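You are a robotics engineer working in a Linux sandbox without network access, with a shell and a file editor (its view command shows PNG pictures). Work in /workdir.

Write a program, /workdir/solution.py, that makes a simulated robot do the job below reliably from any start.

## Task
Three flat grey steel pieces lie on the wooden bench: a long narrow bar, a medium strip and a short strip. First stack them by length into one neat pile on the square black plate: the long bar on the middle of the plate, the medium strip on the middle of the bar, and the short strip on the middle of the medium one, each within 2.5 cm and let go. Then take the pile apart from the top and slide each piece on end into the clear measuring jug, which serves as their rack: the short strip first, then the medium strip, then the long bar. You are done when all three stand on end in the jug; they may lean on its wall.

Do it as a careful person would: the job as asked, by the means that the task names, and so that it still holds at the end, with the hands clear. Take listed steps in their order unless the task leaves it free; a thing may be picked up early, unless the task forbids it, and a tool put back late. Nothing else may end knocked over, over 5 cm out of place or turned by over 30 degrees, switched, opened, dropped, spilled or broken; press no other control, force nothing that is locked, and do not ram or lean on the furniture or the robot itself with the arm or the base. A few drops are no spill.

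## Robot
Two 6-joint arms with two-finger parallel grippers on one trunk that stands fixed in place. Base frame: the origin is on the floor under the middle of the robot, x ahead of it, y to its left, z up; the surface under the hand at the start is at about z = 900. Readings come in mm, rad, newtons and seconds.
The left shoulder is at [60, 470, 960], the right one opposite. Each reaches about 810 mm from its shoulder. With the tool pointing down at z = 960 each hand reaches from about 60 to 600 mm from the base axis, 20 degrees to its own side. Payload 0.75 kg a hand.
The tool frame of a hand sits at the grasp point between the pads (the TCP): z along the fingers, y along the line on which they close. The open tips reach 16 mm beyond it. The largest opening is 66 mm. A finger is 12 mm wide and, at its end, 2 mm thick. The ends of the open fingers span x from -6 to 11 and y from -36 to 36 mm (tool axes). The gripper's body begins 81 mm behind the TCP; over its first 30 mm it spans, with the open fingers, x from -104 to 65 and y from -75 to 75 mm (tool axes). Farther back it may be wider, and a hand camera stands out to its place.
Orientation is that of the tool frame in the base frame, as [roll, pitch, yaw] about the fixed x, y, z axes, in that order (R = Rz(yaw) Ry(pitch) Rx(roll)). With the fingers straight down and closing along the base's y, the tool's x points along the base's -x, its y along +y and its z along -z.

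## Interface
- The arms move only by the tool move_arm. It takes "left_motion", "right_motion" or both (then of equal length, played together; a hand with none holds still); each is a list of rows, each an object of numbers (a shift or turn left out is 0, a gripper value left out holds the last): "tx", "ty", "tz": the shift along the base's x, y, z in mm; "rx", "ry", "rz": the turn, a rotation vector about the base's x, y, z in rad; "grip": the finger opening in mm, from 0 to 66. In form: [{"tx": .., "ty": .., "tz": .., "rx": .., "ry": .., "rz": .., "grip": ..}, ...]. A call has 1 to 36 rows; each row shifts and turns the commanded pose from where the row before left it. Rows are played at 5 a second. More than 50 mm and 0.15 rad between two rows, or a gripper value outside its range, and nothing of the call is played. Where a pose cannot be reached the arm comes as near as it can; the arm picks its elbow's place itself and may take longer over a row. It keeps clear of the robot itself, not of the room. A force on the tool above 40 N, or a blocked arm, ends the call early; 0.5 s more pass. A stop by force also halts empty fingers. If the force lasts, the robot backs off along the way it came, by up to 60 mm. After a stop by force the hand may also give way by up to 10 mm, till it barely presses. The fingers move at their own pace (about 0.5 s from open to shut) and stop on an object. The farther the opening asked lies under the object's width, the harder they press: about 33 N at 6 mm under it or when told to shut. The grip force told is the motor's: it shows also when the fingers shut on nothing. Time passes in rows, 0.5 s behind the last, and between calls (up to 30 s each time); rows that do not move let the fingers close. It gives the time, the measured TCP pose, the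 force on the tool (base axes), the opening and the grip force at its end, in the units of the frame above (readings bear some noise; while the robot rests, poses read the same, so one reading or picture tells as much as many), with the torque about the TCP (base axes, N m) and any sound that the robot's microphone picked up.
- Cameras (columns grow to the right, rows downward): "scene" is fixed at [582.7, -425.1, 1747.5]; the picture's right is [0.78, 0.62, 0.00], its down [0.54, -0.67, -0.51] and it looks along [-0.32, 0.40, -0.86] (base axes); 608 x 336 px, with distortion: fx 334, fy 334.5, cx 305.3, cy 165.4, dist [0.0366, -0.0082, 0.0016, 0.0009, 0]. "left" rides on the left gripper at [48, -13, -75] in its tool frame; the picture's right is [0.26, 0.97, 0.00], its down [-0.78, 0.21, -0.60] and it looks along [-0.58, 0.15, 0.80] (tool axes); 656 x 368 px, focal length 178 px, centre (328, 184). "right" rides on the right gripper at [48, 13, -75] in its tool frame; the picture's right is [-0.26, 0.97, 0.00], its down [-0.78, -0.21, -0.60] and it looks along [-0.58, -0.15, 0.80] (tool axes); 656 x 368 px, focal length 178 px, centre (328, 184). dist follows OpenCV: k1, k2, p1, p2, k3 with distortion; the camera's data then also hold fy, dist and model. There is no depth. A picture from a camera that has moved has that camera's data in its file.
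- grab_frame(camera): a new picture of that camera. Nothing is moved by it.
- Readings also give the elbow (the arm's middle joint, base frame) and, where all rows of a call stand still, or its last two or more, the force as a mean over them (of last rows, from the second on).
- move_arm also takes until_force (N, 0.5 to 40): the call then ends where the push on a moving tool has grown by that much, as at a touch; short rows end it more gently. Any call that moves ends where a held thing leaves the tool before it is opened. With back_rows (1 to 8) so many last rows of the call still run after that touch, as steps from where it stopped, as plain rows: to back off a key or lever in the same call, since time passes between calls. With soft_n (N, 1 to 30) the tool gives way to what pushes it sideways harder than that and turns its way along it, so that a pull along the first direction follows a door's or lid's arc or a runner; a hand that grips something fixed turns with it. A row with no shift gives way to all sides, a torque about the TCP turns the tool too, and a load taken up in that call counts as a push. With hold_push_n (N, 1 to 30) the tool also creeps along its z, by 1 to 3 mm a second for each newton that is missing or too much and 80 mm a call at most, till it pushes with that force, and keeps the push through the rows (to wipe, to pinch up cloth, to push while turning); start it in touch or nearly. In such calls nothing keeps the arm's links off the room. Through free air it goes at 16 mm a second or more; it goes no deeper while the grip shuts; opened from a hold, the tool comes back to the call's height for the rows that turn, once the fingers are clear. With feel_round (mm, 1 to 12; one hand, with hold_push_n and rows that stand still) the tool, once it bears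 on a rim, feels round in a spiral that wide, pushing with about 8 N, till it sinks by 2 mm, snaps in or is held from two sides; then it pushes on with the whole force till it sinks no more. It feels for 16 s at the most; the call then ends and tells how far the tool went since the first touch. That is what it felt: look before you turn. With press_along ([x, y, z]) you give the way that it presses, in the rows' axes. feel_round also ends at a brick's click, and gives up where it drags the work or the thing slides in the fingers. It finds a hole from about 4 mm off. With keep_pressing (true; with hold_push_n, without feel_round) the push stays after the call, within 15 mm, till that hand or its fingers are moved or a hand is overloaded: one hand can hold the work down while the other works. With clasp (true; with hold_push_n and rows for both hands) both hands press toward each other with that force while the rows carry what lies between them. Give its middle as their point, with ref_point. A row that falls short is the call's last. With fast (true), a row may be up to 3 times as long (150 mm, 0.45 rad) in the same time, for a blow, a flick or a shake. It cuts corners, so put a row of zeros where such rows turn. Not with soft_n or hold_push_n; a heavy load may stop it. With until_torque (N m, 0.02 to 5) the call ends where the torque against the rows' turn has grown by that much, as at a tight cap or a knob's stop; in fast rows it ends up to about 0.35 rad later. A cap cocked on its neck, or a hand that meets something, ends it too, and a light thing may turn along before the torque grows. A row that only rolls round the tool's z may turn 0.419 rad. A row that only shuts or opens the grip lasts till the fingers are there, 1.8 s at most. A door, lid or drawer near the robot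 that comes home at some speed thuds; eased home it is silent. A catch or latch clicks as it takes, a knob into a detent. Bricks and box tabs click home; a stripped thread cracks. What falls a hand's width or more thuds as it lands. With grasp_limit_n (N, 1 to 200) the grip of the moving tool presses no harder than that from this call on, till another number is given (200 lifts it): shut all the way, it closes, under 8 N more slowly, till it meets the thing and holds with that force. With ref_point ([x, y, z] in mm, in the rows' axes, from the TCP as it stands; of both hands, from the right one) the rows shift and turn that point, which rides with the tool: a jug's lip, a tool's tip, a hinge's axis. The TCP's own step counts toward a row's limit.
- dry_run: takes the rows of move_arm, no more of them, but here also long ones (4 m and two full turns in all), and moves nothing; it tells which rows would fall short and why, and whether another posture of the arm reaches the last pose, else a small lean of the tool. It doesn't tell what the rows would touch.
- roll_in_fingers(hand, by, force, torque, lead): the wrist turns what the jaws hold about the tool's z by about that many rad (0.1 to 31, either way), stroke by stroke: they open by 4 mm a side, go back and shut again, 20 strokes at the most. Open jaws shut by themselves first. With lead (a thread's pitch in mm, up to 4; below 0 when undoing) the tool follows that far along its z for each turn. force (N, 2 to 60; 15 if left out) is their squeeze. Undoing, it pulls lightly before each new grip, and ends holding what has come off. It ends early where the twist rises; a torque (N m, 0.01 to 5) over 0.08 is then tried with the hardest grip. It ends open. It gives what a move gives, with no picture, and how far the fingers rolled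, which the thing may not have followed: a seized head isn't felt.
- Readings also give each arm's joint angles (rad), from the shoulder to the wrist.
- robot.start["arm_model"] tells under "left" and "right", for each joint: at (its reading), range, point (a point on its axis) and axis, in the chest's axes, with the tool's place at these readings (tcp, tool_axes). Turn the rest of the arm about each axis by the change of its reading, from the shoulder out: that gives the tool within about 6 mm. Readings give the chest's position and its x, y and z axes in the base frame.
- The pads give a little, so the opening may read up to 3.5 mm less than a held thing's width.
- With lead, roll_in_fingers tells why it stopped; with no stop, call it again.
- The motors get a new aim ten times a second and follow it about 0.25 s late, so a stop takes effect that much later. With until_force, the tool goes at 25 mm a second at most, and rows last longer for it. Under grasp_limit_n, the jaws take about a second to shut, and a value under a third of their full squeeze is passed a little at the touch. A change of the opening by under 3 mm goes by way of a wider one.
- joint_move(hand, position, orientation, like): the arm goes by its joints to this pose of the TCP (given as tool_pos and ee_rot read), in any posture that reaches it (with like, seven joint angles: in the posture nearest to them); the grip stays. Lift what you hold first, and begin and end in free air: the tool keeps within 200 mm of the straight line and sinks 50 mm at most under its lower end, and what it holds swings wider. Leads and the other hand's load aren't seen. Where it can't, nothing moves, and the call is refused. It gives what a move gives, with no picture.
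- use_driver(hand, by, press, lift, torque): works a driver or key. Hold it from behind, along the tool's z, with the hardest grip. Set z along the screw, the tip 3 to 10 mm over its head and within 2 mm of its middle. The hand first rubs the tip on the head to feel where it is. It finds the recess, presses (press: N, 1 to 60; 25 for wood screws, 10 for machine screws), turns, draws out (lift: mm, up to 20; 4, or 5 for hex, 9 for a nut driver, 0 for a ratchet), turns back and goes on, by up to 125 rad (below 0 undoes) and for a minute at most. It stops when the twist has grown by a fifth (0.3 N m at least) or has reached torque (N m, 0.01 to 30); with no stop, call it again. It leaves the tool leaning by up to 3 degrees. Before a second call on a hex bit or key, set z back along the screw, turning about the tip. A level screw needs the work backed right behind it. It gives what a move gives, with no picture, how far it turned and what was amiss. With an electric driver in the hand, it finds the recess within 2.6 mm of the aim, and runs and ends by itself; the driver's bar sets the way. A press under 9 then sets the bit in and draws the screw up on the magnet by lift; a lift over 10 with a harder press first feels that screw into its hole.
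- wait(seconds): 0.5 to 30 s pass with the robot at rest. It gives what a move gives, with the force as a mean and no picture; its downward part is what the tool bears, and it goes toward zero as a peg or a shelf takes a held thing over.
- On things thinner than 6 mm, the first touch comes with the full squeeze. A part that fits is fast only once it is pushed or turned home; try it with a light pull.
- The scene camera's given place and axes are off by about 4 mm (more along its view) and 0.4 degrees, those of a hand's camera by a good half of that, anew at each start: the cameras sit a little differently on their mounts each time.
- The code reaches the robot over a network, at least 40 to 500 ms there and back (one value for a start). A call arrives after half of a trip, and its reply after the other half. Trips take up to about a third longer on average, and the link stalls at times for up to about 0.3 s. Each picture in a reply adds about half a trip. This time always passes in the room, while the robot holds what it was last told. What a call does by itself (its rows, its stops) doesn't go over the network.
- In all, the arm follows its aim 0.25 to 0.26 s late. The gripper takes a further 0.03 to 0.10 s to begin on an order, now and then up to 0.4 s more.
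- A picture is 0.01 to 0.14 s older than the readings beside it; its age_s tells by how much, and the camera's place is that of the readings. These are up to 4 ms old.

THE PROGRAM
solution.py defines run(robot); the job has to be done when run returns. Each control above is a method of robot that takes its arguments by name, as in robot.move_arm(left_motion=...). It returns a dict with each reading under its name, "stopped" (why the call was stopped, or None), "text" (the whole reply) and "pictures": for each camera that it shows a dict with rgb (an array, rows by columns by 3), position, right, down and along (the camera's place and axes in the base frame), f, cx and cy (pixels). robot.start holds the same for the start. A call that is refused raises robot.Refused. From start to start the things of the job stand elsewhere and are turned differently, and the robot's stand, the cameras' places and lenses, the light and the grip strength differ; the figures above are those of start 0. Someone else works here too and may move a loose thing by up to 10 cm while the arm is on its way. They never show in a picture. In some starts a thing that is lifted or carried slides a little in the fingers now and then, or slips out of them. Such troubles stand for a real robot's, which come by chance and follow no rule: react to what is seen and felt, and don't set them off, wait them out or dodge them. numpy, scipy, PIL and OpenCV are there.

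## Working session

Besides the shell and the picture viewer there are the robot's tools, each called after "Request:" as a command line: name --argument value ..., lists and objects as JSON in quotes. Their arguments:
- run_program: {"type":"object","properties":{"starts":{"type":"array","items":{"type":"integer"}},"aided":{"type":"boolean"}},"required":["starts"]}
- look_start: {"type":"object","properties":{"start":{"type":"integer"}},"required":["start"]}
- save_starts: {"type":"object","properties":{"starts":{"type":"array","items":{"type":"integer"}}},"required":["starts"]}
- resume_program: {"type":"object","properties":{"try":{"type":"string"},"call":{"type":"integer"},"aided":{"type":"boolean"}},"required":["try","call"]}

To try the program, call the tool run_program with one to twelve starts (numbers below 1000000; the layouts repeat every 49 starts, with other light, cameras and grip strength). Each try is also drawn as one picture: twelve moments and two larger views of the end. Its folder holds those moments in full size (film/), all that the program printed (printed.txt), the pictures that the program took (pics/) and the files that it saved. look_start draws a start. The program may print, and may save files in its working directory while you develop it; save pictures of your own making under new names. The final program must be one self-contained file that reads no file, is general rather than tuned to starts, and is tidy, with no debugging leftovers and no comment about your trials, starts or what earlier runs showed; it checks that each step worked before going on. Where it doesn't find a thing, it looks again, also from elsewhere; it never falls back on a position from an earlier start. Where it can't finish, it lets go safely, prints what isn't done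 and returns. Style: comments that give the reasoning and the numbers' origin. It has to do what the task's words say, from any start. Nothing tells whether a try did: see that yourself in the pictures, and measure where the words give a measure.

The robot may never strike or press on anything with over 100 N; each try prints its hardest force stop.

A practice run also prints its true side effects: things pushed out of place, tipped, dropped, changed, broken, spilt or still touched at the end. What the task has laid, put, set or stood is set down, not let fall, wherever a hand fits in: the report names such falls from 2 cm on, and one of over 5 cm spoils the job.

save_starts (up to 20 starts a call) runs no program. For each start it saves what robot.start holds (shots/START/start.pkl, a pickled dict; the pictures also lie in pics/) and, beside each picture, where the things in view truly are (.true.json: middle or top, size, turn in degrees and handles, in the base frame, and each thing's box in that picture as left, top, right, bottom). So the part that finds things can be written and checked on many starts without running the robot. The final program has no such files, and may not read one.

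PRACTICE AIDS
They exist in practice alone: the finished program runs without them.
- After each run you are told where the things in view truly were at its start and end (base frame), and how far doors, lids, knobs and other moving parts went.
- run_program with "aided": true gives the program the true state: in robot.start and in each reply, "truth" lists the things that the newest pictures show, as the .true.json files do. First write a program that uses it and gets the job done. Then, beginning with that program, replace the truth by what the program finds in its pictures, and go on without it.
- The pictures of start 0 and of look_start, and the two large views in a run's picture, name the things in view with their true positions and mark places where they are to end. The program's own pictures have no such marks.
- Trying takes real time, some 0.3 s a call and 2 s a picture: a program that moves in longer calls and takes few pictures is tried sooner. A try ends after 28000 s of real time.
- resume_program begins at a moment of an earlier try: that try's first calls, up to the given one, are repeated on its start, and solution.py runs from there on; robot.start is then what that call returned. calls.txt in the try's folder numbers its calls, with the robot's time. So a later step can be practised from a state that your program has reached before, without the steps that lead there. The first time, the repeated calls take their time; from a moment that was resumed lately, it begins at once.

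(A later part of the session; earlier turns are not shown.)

```bash
cd /workdir; cat src/p4.py
```

```text
# ------------------------------------------------------------------------------------ moving

FIRM = 200.0  # as a limit on the grip this means none
# Grips under which a piece swivels, yet which bear five times its weight.
LOOSE = {SHORT: 12.0, MEDIUM: 14.0, BAR: 15.0}


class Hand:
    """Moves one arm through true poses.

    Rows shift the arm's aim, and a joint follows only once the aim leads it by enough to overcome
    its friction; on turning back that costs up to 25 mm at the hand. So the rows add that lead, and
    each call starts from the pose that was read, which makes up for what the last one has missed.
    """

    def __init__(self, robot, planner, side):
        self.robot, self.planner, self.world, self.side = robot, planner, planner.world, side
        self.arm, self.width = self.world.arms[side], robot.start[side + "_gripper_width"]
        self.aim = self.angles + self.slack(self.angles)[1]
        self.home = planner.home(side)

    @property
    def pose(self):
        return self.world.true_pose(self.side, self.world.readings[self.side])

    @property
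    def held(self):
        return self.world.loads[self.side]

    @held.setter
    def held(self, held):
        self.world.loads[self.side] = held

    @property
    def angles(self):
        return self.arm.joints(self.world.readings[self.side])

    def slack(self, angles):
        """The lead that sets each joint moving, and the sag; both as the joint readings show them.

        The shoulder's grow with the reach and the load. The leads are taken a sixth short, so as not to overshoot.
        """
        reach = length((self.arm.wrist(self.arm.tool(angles)) - self.arm.shoulder)[:2]) / 600
        return (np.array([3.1, 3.5 + (22 if self.held else 18) * reach, 8.0, 3.0, 4.2, 3.4]) / 1000,
                np.array([0, (49 if self.held else 34) * reach, 0, 0, 0, 0]) / 1000)

    def call(self, rows, driven=0.0, **options):
        """Play rows, and return why they were stopped, if they were.

        `driven` is 1 or -1 for each joint that the rows end by turning that way.
        """
        try:
            reply = self.robot.move_arm(**{self.side + "_motion": rows}, **options)
        except self.robot.Refused as refusal:
            raise Stuck(f"a move was refused: {refusal}")
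        stopped = reply["stopped"]
        if stopped:  # give the fingers time to shut, if they have lost their load
            reply = self.robot.wait(seconds=1)
        self.world.readings = {side: arm.reading(reply) for side, arm in self.world.arms.items()}
        self.width = reply[self.side + "_gripper_width"]
        band, sag = self.slack(self.angles)
        lead = -band if stopped else np.where(driven, driven * band, np.clip(self.aim - self.angles - sag, -band, band))
        self.aim = self.angles + sag + lead
        if self.held and not self.holds(self.held.name):
            name = self.held.name
            self.world.lose(name, (self.pose @ self.held.frame)[:3, 3])
            self.held = None
            raise Stuck(f"the {name} has slipped out of the fingers")
        return stopped

    def holds(self, name):
        return -6 < self.width - SIZE[name][1] < 4  # the pads give by up to 3.5

    def grip(self, opening, force=FIRM):
        for _ in range(3):
            if not self.call([{"grip": float(min(opening, OPEN))}], grasp_limit_n=force):
                return
        raise Stuck(f"the {self.side} hand's fingers keep being stopped")

    def advance(self, poses, **options):
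        """Go through as many of the poses as fit into a call. Returns their number, or 0 on a stop."""
        angles, rows, count = self.angles, [], 0
        lead = self.aim - angles - self.slack(angles)[1]
        for goal in self.world.joints(self.side, np.asarray(poses)):
            if goal[2] < min(16 * DEG, angles[2] - DEG):
                raise Stuck(f"the {self.side} arm does not reach so far")
            band, sag = self.slack(goal)
            # The lead swings over gradually, so that a joint that all but rests is not shaken.
            lead = np.clip(lead + 6 * (goal - angles), -band, band)
            start, angles, self.aim = self.aim, goal, goal + sag + lead
            twist = twist_between(self.arm.tool(start), self.arm.tool(self.aim))
            # A stretched arm turns its joints slowly, or their drag would read as a collision.
            pace = np.interp(goal[2] / DEG, [40, 55, 70], [0.022, 0.05, 0.2])
            parts = 1 + int(min(max(length(twist[:3]) / 45, length(twist[3:]) / 0.14,
                                    np.abs(self.aim - start)[:3].max() / pace), 11))
            rows += [dict(zip(("tx", "ty", "tz", "rx", "ry", "rz"), (twist / parts).tolist()))] * parts
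            count += 1
            if len(rows) > 24:
                break
        stopped = self.call(rows, np.trunc(lead / band), **options)
        return 0 if stopped or apart(self.pose, poses[count - 1]) > 50 else count

    def play(self, poses):
        """Go through the poses.

        Friction alone can stop a stretched arm, which still gains a little each time. So it takes
        six stops to give up.
        """
        poses, stops = np.asarray(poses), 0
        while len(poses):
            count = self.advance(poses)
            if not count:
                stops, count = stops + 1, np.argmin(apart(poses, self.pose))
            if stops == 6:
                raise Stuck(f"the {self.side} arm is blocked")
            poses = poses[count:]

    def follow(self, way, stride):
        """Go along closely spaced poses, at most `stride` a row, and slower at the ends."""
        steps = strides(way)
        distance, rows = np.r_[0, np.cumsum(steps)], np.r_[0, np.cumsum(steps / stride)]
        part = np.linspace(0, 1, 2 + int(1.4 * rows[-1]))[1:]
        index = np.searchsorted(rows, rows[-1] * (part - 0.4 * np.sin(2 * np.pi * part) / (2 * np.pi)) - 1e-6)
        # The first and last 40 mm are calls of their own, since the tight spots lie there.
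        for chunk in np.split(way[index], np.searchsorted(distance[index], [40, max(distance[-1] - 40, 40)])):
            if len(chunk):
                self.play(chunk)

    def slide(self, shift, stride=12.0):
        """Go in a straight line."""
        way = shifted(self.pose, np.linspace(0, 1, 60)[:, None] * shift)
        self.follow(way, stride)
        self.settle(way[-1], 8.0)

    def settle(self, goal, tolerance=2.0):
        for _ in range(8):
            if apart(self.pose, goal) < tolerance:
                break
            self.play([goal])

    def travel(self, goal):
        way = self.planner.route(self.side, self.pose, goal, self.held, self.width)
        room = self.planner.room(self.side, way[1::4], self.width, self.held)
        self.follow(way, np.repeat(np.clip(room / 2.5, 10, 24 if self.held else 36), 4))
        self.settle(goal, 6.0)

    def back_off(self):
        goal = backed_off(self.pose, HOVER)
        if self.held:  # straight up first, or the load would be dragged until the shoulder has taken it up
            self.settle(shifted(self.pose, 16 * UP), 7.0)
        self.slide((goal - self.pose)[:3, 3])

    def park(self):
        if length((self.pose - self.home)[:3, 3]) > 60:
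            self.travel(self.home)

    def lower(self, way, probe, beyond, push=3.5):
        """Lower the tool's point `probe` until something bears it, or to `beyond` under its goal.

        `way` gives the pose for each height over the goal. The force reading is mostly friction,
        so a touch is told by the hand staying `push` mm behind its aim, which presses with 2 N a mm.
        Returns the height of the touch over the goal, or None.
        """
        def height(T):
            return carry(T, probe[None])[0, 2] - carry(way(0.0), probe[None])[0, 2]

        now, lost = height(self.pose), 0.0
        while now > 0.6 - beyond:
            step = min(2.5 if lost else np.clip(now - 6, 2.5, 10.0), now + beyond)
            stopped = not self.advance([way(now - step)])
            gone, now = now - height(self.pose), height(self.pose)
            lost = lost + step - gone if gone < 0.6 * step else 0.0
            # A touch that comes too early has to prove itself by more of a push.
            if step <= 2.5 and gone < 0.35 * step and lost > max(push, min(now, 11)):
                if not stopped:  # a stop has taken the push off already
                    self.call([{"tz": float(lost - 1)}])
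                return now
        return None

    def descend(self, goal, beyond):
        """Like lower, along the fingers to the pose `goal`, and straight down past it."""
        def way(height):
            return backed_off(goal, height / -goal[2, 2]) if height > 0 else shifted(goal, UP * height)

        return self.lower(way, Held.TIPS, beyond)

    def picture(self):
        data = self.robot.grab_frame(camera=self.side)["pictures"][self.side]
        return Picture(self.side, data, self.width, self.held)

    def look(self, wanted=()):
        """Learn from a picture, and return which of the wanted things it shows."""
        picture = self.picture()
        if self.held and self.held.hangs:
            self.gauge(picture)
        return self.world.study(picture, wanted)

    def gauge(self, picture):
        """See how the load hangs. Where the picture does not tell, it is taken to hang as before."""
        swings = self.held.swing + np.arange(-30, 21, 2) * DEG
        picture.held = self.held = self.world.gauge(picture, self.held, swings) or self.held


# ----------------------------------------------------------------------------------- the job

# The job is given up when a step takes so many handlings, or goes wrong so often running in the same way.
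HANDLINGS, REPEATS = 40, 6
UNDER = {BAR: PLATE, MEDIUM: BAR, SHORT: MEDIUM}
ENTRY = JUG_RIM + 30 - JUG_FLOOR  # the height over the jug's floor at which a piece waits


class Job:
    """The steps of the job. Each acts on what was last seen, and raises Stuck if that proves wrong."""

    def __init__(self, robot):
        self.robot = robot
        self.world = World({side: Arm(side, robot.start) for side in ("left", "right")})
        self.world.readings = {side: arm.reading(robot.start) for side, arm in self.world.arms.items()}
        self.planner = Planner(self.world, robot.start["pictures"])
        self.hands = {side: Hand(robot, self.planner, side) for side in self.world.arms}
        self.pile_was_built, self.racked = False, []
        self.racking = None  # the arm that fills the jug, and its heading
        self.at_jug = None  # the piece that was last taken there
        self.handle_doubt = 8  # so many of the handle's 72 bearings may stay open

    def use(self, side):
        """The hand on that side, with the other one out of its way."""
        for hand in self.hands.values():
            if hand.side != side:
                hand.park()
        return self.hands.get(side)

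    # -- looking

    def overview(self, wanted):
        picture = Picture("scene", self.robot.grab_frame(camera="scene")["pictures"]["scene"])
        seen = self.world.study(picture, wanted)
        if self.planner.bare is None:
            self.planner.map_bench(picture)
        return seen

    def inspect(self, side, point, wanted, views):
        """Look at a point with a hand's camera, from elsewhere than the `views` had so far."""
        hand = self.hands[side]
        view = self.planner.viewpoint(side, np.array([*point[:2], BENCH + 20]), hand.held, hand.width, views)
        if view is None:
            return set()
        views.append(view)
        self.use(side).travel(view)
        return hand.look(wanted)

    def take_stock(self):
        """Find all things that are not in the jug: by the scene camera, else by those of the hands."""
        world = self.world
        self.use(None)
        # What is known goes from the bottom up. Of the rest the shortest goes first, for it could
        # pass for a longer one where it ends against something dark.
        wanted = [name for name in dict.fromkeys([*world.lying, PLATE, SHORT, MEDIUM, BAR, JUG])
                  if name not in self.racked]
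        seen = self.overview(wanted)

        def missing():  # what lies under a piece that was seen needs no proof of its own
            return [name for name in wanted if name not in seen and name not in self.racked and not (
                name in world.flat_things() and seen.intersection(world.lying_on(name)))]

        def search(name):
            for side, view in self.planner.lookouts(name) if name in missing() else ():
                self.use(side).travel(view)
                seen.update(self.hands[side].look(missing()))
                if name not in missing():
                    break

        for name in missing():
            if world.place(name).any():
                search(name)
        for name in set(missing()).intersection(PIECES):
            # A piece that was lost over the jug and does not lie beside it is in it.
            if name == self.at_jug and length((world.place(name) - world.place(JUG))[:2]) < RIM_RADIUS + 20:
                self.racked.append(name)
                world.jug_content = max(world.jug_content, JUG_FLOOR + SIZE[name][0])
            world.lose(name)
        if missing():
            self.use(None)
            seen |= self.overview(missing())
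        for name in missing():
            search(name)
        if missing():
            raise Stuck("not found: " + ", ".join(missing()))

    def survey(self):
        """Find the things, and let each hand see them, which shows how its arm errs."""
        self.take_stock()
        world = self.world
        for side in ("right", "left"):
            views, shoulder = [], world.arms[side].shoulder
            for name in sorted(world.flat_things(), key=lambda n: length((world.place(n) - shoulder)[:2])):
                if len(views) < 2:
                    self.inspect(side, world.place(name), [], views)
        self.study_jug()
        return True

    def study_jug(self):
        """Look at the jug from several sides, until it is clear where its handle points."""
        world, views = self.world, []
        near, far = sorted(self.hands, key=lambda s: length((world.place(JUG) - world.arms[s].shoulder)[:2]))
        for side in (near, near, near, far, far):
            if world.handle_bearings().sum() <= self.handle_doubt:
                return
            self.inspect(side, world.place(JUG), [JUG], views)
        self.handle_doubt = world.handle_bearings().sum() + 4  # more looks would tell no more

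    # -- picking up and setting down

    def approach(self, hand, plan, wanted):
        """Hover over the best of the poses from `plan` until a look no longer shifts it.

        Returns that pose, and which of the wanted things were seen.
        """
        goal, seen = None, set()
        for _ in range(5):
            poses, cost = plan()
            poses, cost = poses.reshape(-1, 4, 4), cost.ravel()
< truncated lines 325-408 >
...ee where it lies."""
        name, frame = hand.held.name, hand.pose @ hand.held.frame
        self.world.put(name, [frame[0, 3], frame[1, 3], np.arctan2(frame[1, 0], frame[0, 0])], 4.0)
        hand.held = None
        hand.grip(SIZE[name][1] + 16)
        hand.back_off()
        hand.grip(OPEN)
        if name not in hand.look([name]):
            raise self.missed(name, "does not lie where it was put")

    def put(self, hand, aim, watched=()):
        """Set a level piece down on the place that `aim` gives; the `watched` things bear on that."""
        world, held = self.world, hand.held

        def plan():
            frames = [world.lying_frame(held.name, place, world.resting(held.name, place))
                      for place in (aim(), aim() + UP * np.pi)]
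            poses = np.array(frames) @ np.linalg.inv(held.frame)
            return poses, self.planner.hovering(hand.side, poses, hand.width + 16, held)

        goal, seen = self.approach(hand, plan, watched)
        if watched and not seen:  # the load hides too much, so look from aside
            if not self.inspect(hand.side, world.place(PLATE), watched, []):
                raise Stuck("the plate does not lie as it did")
            goal, _ = self.approach(hand, plan, ())
        # If the pile is gone from under it, the piece goes on down to the bench.
        touch = hand.descend(goal, tip_height(goal) - BENCH + 10)
        if touch is None or touch > 20:
            raise Stuck(f"the {held.name} does not come to rest where it should")
        self.let_go(hand)

    def sink(self, hand):
        """Set a piece down right where it is, for want of a way to anywhere else."""
        name, start, room = hand.held.name, hand.pose, self.planner.floor_room(hand.pose, None)
        hand.grip(0, LOOSE[name])
        hand.lower(lambda height: shifted(start, (height - room) * UP), Held.TIPS, 35.0)
        hand.held = hand.held.swung(yaw_and_tilt(hand.pose)[1] - np.pi / 2)
        self.let_go(hand)

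    def stand_up(self, hand, swing):
        """Raise the pinched end until the piece hangs at about this swing, then clamp it."""
        name, planner = hand.held.name, self.planner
        with self.lifting(hand):
            for poses in np.split(planner.lift(hand.side, name, hand.pose, swing), 4):
                hand.play(poses)
        hand.settle(poses[-1], 6.0)
        force = LOOSE[name]
        for _ in range(4):
            tilt = yaw_and_tilt(hand.pose)[1]
            hand.held = hand.held.swung(np.clip(hand.held.swing, tilt - HANG, tilt + HANG))
            hand.gauge(hand.picture())
            hang, short = abs(tilt - hand.held.swing), swing - hand.held.swing
            if hang > 2 * HANG:
                force *= 0.8
                hand.grip(0, force)
            elif -10 * DEG < short < 7 * DEG:
                break
            else:  # the hand has to tilt farther than the swing wanted, by what friction holds
                hand.held = hand.held.swung(swing)
                hand.travel(planner.retilt(hand.side, hand.pose, hand.held, swing + np.sign(short) * hang))
        hand.grip(0)

    def lay_down(self, hand, spots, ahead=0.0):
        """Lay what a hand holds on the best of the spots, `ahead` being the cost of going on from each."""
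        planner, held = self.planner, hand.held
        flat, upright, cost = planner.laying(hand.side, held, spots)
        total = cost + (ahead + length(spots[:, :2] - hand.pose[:2, 3]) / 40)[:, None] + 1e6 * (cost > LIMIT)
        best = np.unravel_index(np.argmin(total), total.shape)
        if not held.hangs:
            return self.put(hand, lambda: spots[best[0]])
        # The foot is stood on the bench, and the loosened hand swings down about it.
        hand.travel(shifted(upright[best], 30 * UP))
        if hand.lower(lambda height: shifted(upright[best], height * UP), held.foot, 25.0) is None:
            raise Stuck(f"the {held.name} does not come to stand on the bench")
        hand.grip(0, LOOSE[held.name])
        arc = planner.arc(flat[best], SIZE[held.name][0] / 2 + held.ahead, 1.0, held.swing + HANG)
        for poses in np.array_split(arc[9:0:-1], 4):
            hand.play(poses)
        hand.descend(flat[best], 10.0)
        hand.held = held.swung(yaw_and_tilt(hand.pose)[1] - np.pi / 2)
        self.let_go(hand)

    def drag(self, side, name, which):
        """Slide a piece under the shut fingers, out of a place where it cannot be pinched."""
        hand, planner = self.use(side), self.planner
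        start, seen = self.approach(hand, lambda: [v[which] for v in planner.dragging(side, name)], [name])
        if name not in seen:
            raise self.missed(name, "does not lie as it did")
        _, shift, place = (v[which] for v in planner.drags(name))
        hand.grip(3)
        if hand.descend(start, 10.0) is None:
            raise self.missed(name, "does not lie at the height thought")
        hand.advance(shifted(hand.pose, np.linspace(0, 1, 15)[1:, None] * shift), hold_push_n=8, press_along=[0, 0, -1])
        self.world.moved_to(name, place)
        hand.back_off()
        hand.grip(OPEN)
        if name not in hand.look([name]):
            self.world.lose(name, place)
            self.take_stock()

    def relay(self, name, onward, direct=np.inf):
        """Move a piece to another place if it goes on from there for less than `direct`."""
        if direct < RELAY:
            return False
        cost, side, kind, detail, spots, ahead = self.planner.relay(name, onward)
        if cost + RELAY >= direct:
            return False
        hand = self.hands[side]
        if kind == "drag":
            self.drag(side, name, detail)
            return True
        if kind == "end":
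            self.pick(side, name, self.planner.end_offset(name))
            self.stand_up(hand, detail)
        else:
            self.pick(side, name, 0.0, detail)
        self.lay_down(hand, spots, ahead)
        return True

    def uncover(self, names):
        """Move the topmost of these pieces out of the way, if there is any."""
        for name in reversed(self.world.flat_things()):
            if name in names:
                if not self.relay(name, lambda spots: 0.0):
                    raise Stuck(f"the {name} is in the way and out of reach")
                return True
        return False

    # -- the pile

    def piled(self, name):
        """Whether a piece lies well within the 25 mm allowed, and squarely enough to bear the next."""
        world = self.world
        off = world.place(name) - world.place(UNDER[name])
        along, across = np.abs(off[:2] @ turn(2, world.place(name)[2])[:2, :2])
        return (abs(world.lying[name][0] - self.planner.pile_height(name)) < 1 and np.hypot(along, across) < 17
                and (name == BAR or across < 9 and abs(wrap(off[2], np.pi)) < 10 * DEG))

    def build_pile(self):
        """Do one handling toward the pile. Returns whether it is finished."""
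        world, planner = self.world, self.planner
        name = next((name for name in PIECES if not self.piled(name)), None)
        if name is None:
            self.pile_was_built = True
            return True
        under, later = UNDER[name], PIECES[PIECES.index(name) + 1:]
        if self.uncover([other for other in later if other in world.lying_on(name) + world.lying_on(PLATE)]):
            return False
        yaw = planner.pile_yaw() if name == BAR else None

        def aim():
            return np.r_[world.place(under)[:2], yaw] if name == BAR else world.place(under)

        put = {side: planner.piling(side, name, aim()) for side in self.hands}
        direct, side = min(((planner.picks(s, name, 0.0)[1] + put[s]).min(), s) for s in self.hands)
        if not self.relay(name, lambda spots: np.minimum.reduce([
                (planner.grips(s, name, spots, BENCH, 0.0)[1] + put[s]).min((-2, -1)) for s in self.hands]), direct):
            self.pick(side, name, 0.0, put[side])
            self.put(self.hands[side], aim, [PLATE, *PIECES[:PIECES.index(name)]])
        return False

    # -- the jug

    def choose_racking(self):
        """The arm and the heading for all three pieces, so that they come to lean like books."""
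        choices = []
        for side in self.hands:
            cost, yaw = self.planner.rack_yaw(side)
            cost += sum(min(self.planner.picks(side, name, self.planner.end_offset(name))[1].min(), 1.5 * RELAY)
                        for name in PIECES if name not in self.racked)
            choices.append((cost, side, yaw))
        return min(choices)[1:]

    def rack_next(self):
        """Do one handling toward the jug. Returns whether all three stand in it."""
        planner = self.planner
        name = next((name for name in reversed(PIECES) if name not in self.racked), None)
        if name is None:
            return True
        if self.uncover(self.world.lying_on(name)):
            return False
        if not self.racked or planner.best_swing(self.racking[0], name, self.racking[1])[0] > LIMIT:
            self.racking = self.choose_racking()
        (side, yaw), offset = self.racking, planner.end_offset(name)
        if not self.relay(name, lambda spots: planner.grips(side, name, spots, BENCH, offset)[1].min((-2, -1)),
                          planner.picks(side, name, offset)[1].min()):
            self.pick(side, name, offset)
            self.stand_up(self.hands[side], planner.best_swing(side, name, yaw)[1])
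            self.slide_in(self.hands[side], yaw)
            self.check_rack(side, name)
        return False

    def slide_in(self, hand, yaw):
        """Stand the hanging piece on the jug's floor and let go of it."""
        world, planner, name = self.world, self.planner, hand.held.name
        world.jug_content = max(world.jug_content, JUG_RIM)
        views, seen, misses, self.at_jug = [], set(), 0, name
        for _ in range(8):
            cost, lean, pinched = planner.slide_in(hand.side, hand.held, yaw)
            if cost > 2 * LIMIT:
                raise Stuck("the jug stands out of reach")

            def way(height):  # after a miss the foot goes nearer to the wall, behind the pieces before it
                return planner.in_jug(held, yaw, JUG_FLOOR + height, lean, pinched, FOOT - 6 * (misses % 3))

            held, place = hand.held, world.place(JUG)
            hand.travel(way(ENTRY))
            seen |= self.overview([JUG])
            if not seen:  # from here the hand's camera cannot see the jug
                seen = self.inspect(hand.side, place, [JUG], views)
                continue
            if length((world.place(JUG) - place)[:2]) > 8:
                continue
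            hand.gauge(hand.picture())
            held = hand.held
            hand.settle(way(ENTRY), 3.0)
            way_out = way(np.linspace(-22.0, ENTRY, 100))
            try:  # it takes some 20 N to wedge the foot in between the wall and the foot before it
                touch = hand.lower(way, held.foot, 22.0, 10.0 if self.racked else 3.5)
                if touch is not None and touch < 22 + 6 * misses:
                    self.racked.append(name)
                    hand.held = None
                    # Within the rim the fingers have room to open by 3 mm a side.
                    hand.grip(SIZE[name][1] + (20 if name == BAR else 6))
                    return
            finally:
                hand.follow(way_out[np.argmin(length((way_out - hand.pose)[:, :3, 3])):75 if not hand.held else 100], 12.0)
            misses += 1
        raise Stuck(f"the {name} does not go into the jug")

    def check_rack(self, side, name):
        """See that the jug still stands, and that the piece has not come to lie beside it."""
        world, place = self.world, self.world.place(JUG)
        world.jug_content = max(world.jug_content, JUG_FLOOR + SIZE[name][0])
        world.lose(name, place)
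        self.hands[side].grip(OPEN)
        self.use(None)
        stands = self.overview([JUG]) or self.inspect(side, place, [JUG], [])
        # The piece was let go on the floor of the jug, unless that had been moved away just before.
        if not stands or length((world.place(JUG) - place)[:2]) > 25:
            self.use(None)
            if self.overview([name]):  # the scene camera is too far off to be believed alone
                world.lose(name, world.place(name))
                if self.inspect(side, world.place(name), [name], []):
                    self.racked.remove(name)
                    raise Stuck(f"the {name} lies beside the jug")
        if not stands:
            raise Stuck("the jug does not stand as it did")

    # -- when something goes wrong

    def free_hands(self):
        """Get the hands clear of what they are at, and lay down what they hold."""
        for hand in self.hands.values():
            if not hand.held and self.planner.floor_room(hand.pose, None) < 20:
                hand.grip(OPEN)
            if self.planner.floor_room(hand.pose, hand.held) < 20:
                hand.back_off()
            if hand.held:
                self.lay_down(hand, self.planner.free_spots(hand.held.name, hand.pose[:3, 3]))
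            hand.grip(OPEN)

    def persist(self, step):
        """Repeat a step until it reports that it is finished, taking stock after each mishap."""
        troubles, shaken = [], False
        for _ in range(HANDLINGS):
            try:
                if shaken:
                    self.free_hands()
                    self.take_stock()
                    self.study_jug()
                    shaken = False
                if step():
                    return
            except Stuck as stuck:
                troubles, shaken = troubles + [str(stuck)], True
                if troubles[-REPEATS:] == [str(stuck)] * REPEATS:
                    raise
                print(f"Trying again: {stuck}.")
        raise Stuck("too much keeps going wrong")

    def wind_up(self):
        """End with empty hands that are clear of everything."""
        for _ in range(3):
            try:
                self.free_hands()
                self.use(None)
                return
            except Stuck as stuck:
                print(f"While putting the arms away: {stuck}.")
        for hand in self.hands.values():
            with contextlib.suppress(Stuck):
                if hand.held:
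                    self.sink(hand)


def run(robot):
    job = Job(robot)
    try:
        for step in (job.survey, job.build_pile, job.rack_next):
            job.persist(step)
        print("Done: the pile was built, and all three pieces stand in the jug.")
    except Stuck as stuck:
        undone = [] if job.pile_was_built else ["building the pile"]
        undone += [f"standing the {name} in the jug" for name in reversed(PIECES) if name not in job.racked]
        print(f"Given up: {stuck}. Not done: {', '.join(undone) or 'seeing that the jug still stands'}.")
    job.wind_up()
```

```bash
cd /workdir; sed -n 318,412p src/p4.py
```

```text
        Returns that pose, and which of the wanted things were seen.
        """
        goal, seen = None, set()
        for _ in range(5):
            poses, cost = plan()
            poses, cost = poses.reshape(-1, 4, 4), cost.ravel()
            change = 0 * cost if goal is None else apart(poses, goal)
            best = np.argmin(cost + np.minimum(change / 3, 15))
            if cost[best] > 1.5 * LIMIT:
                break
            if goal is not None and change[best] < 12:
                hand.settle(backed_off(poses[best], HOVER), 3.0)
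                return poses[best], seen
            goal = poses[best]
            hand.travel(backed_off(goal, HOVER))
            seen = hand.look(wanted)
            if wanted and not seen:
                seen = self.overview(wanted)
        raise Stuck(f"the {hand.side} hand cannot get to its place")

    def missed(self, name, how):
        """The error to raise when a piece is not as thought. It is then looked for afresh."""
        self.world.lose(name, self.world.place(name))
        self.at_jug = None
        return Stuck(f"the {name} {how}")

    def pick(self, side, name, offset, onward=0.0):
        """Pinch a piece `offset` ahead of its middle. `onward` is the cost of each tilt later on."""
        hand, world, planner = self.use(side), self.world, self.planner

        def plan():
            poses, cost = planner.picks(side, name, offset)
            return poses, cost + np.minimum(onward - np.min(onward), LIMIT)

        grip, seen = self.approach(hand, plan, [name])
        if name not in seen:
            raise self.missed(name, "does not lie as it did")
        if world.lying_on(name):
            raise Stuck(f"something has come to lie on the {name}")
        on_bench, flush = planner.tip_level(name) == BENCH, False
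        if not on_bench:
            # The pictures give heights to 3 mm, too roughly for a pile, so the fingers feel its top first.
            top = world.height_at(name, carry(grip, Held.TIPS[None])[0])
            hand.grip(6)
            touch = hand.descend(shifted(grip, UP * (top - tip_height(grip))), 7.0)
            if touch is None or touch > 7:
                raise self.missed(name, "does not lie at the height thought")
            world.feel(side, top)
            underside, flush = tip_height(hand.pose) - SIZE[name][2], planner.flush(name, grip)
            hand.slide(-35 * grip[:3, 2])
            grip = shifted(grip, UP * (underside + SPARE * flush - tip_height(grip)))
        # Each finger comes down in the middle of the free space on its side.
        left, right = np.clip((planner.finger_room(name, grip) - 4) / 2, 1.5, 8.0)
        grip = shifted(grip, grip[:3, 1] * (left - right) / 2)
        hand.grip(SIZE[name][1] + left + right)
        for _ in range(4):
            touch = hand.descend(grip, 8.0 if on_bench else 0.0)
            if not flush or tip_height(hand.pose) > tip_height(grip) - SPARE + 0.7:
                break
            hand.slide(-25 * grip[:3, 2])  # a joint that breaks free can take the hand too deep
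        else:
            raise Stuck(f"the fingers do not stop level with the {name}")
        if touch is not None and touch > 4.5:
            raise self.missed(name, "leaves a finger no room to come down")
        if touch is not None and on_bench:
            world.feel(side, BENCH)
        place = world.place(name)
        if name not in hand.look([name]) or length((world.place(name) - place)[:2]) > 8:
            raise self.missed(name, "has moved from between the fingers")
        hand.grip(0, LOOSE[name] if offset else FIRM)
        if not hand.holds(name):
            raise self.missed(name, "was missed by the fingers")
        hand.held = Held.between(name, hand.pose, world.frame(name))
        del world.lying[name]
        if not offset:
            with self.lifting(hand):
                hand.back_off()

    @contextlib.contextmanager
    def lifting(self, hand):
        """A piece that cannot be lifted may be caught under another, so it is let go again."""
        try:
            yield
        except Stuck:
            if hand.held:
                self.sink(hand)
            raise

    def let_go(self, hand):
        """Open the fingers on a piece that lies flat, draw back, and see where it lies."""
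        name, frame = hand.held.name, hand.pose @ hand.held.frame
        self.world.put(name, [frame[0, 3], frame[1, 3], np.arctan2(frame[1, 0], frame[0, 0])], 4.0)
        hand.held = None
        hand.grip(SIZE[name][1] + 16)
```

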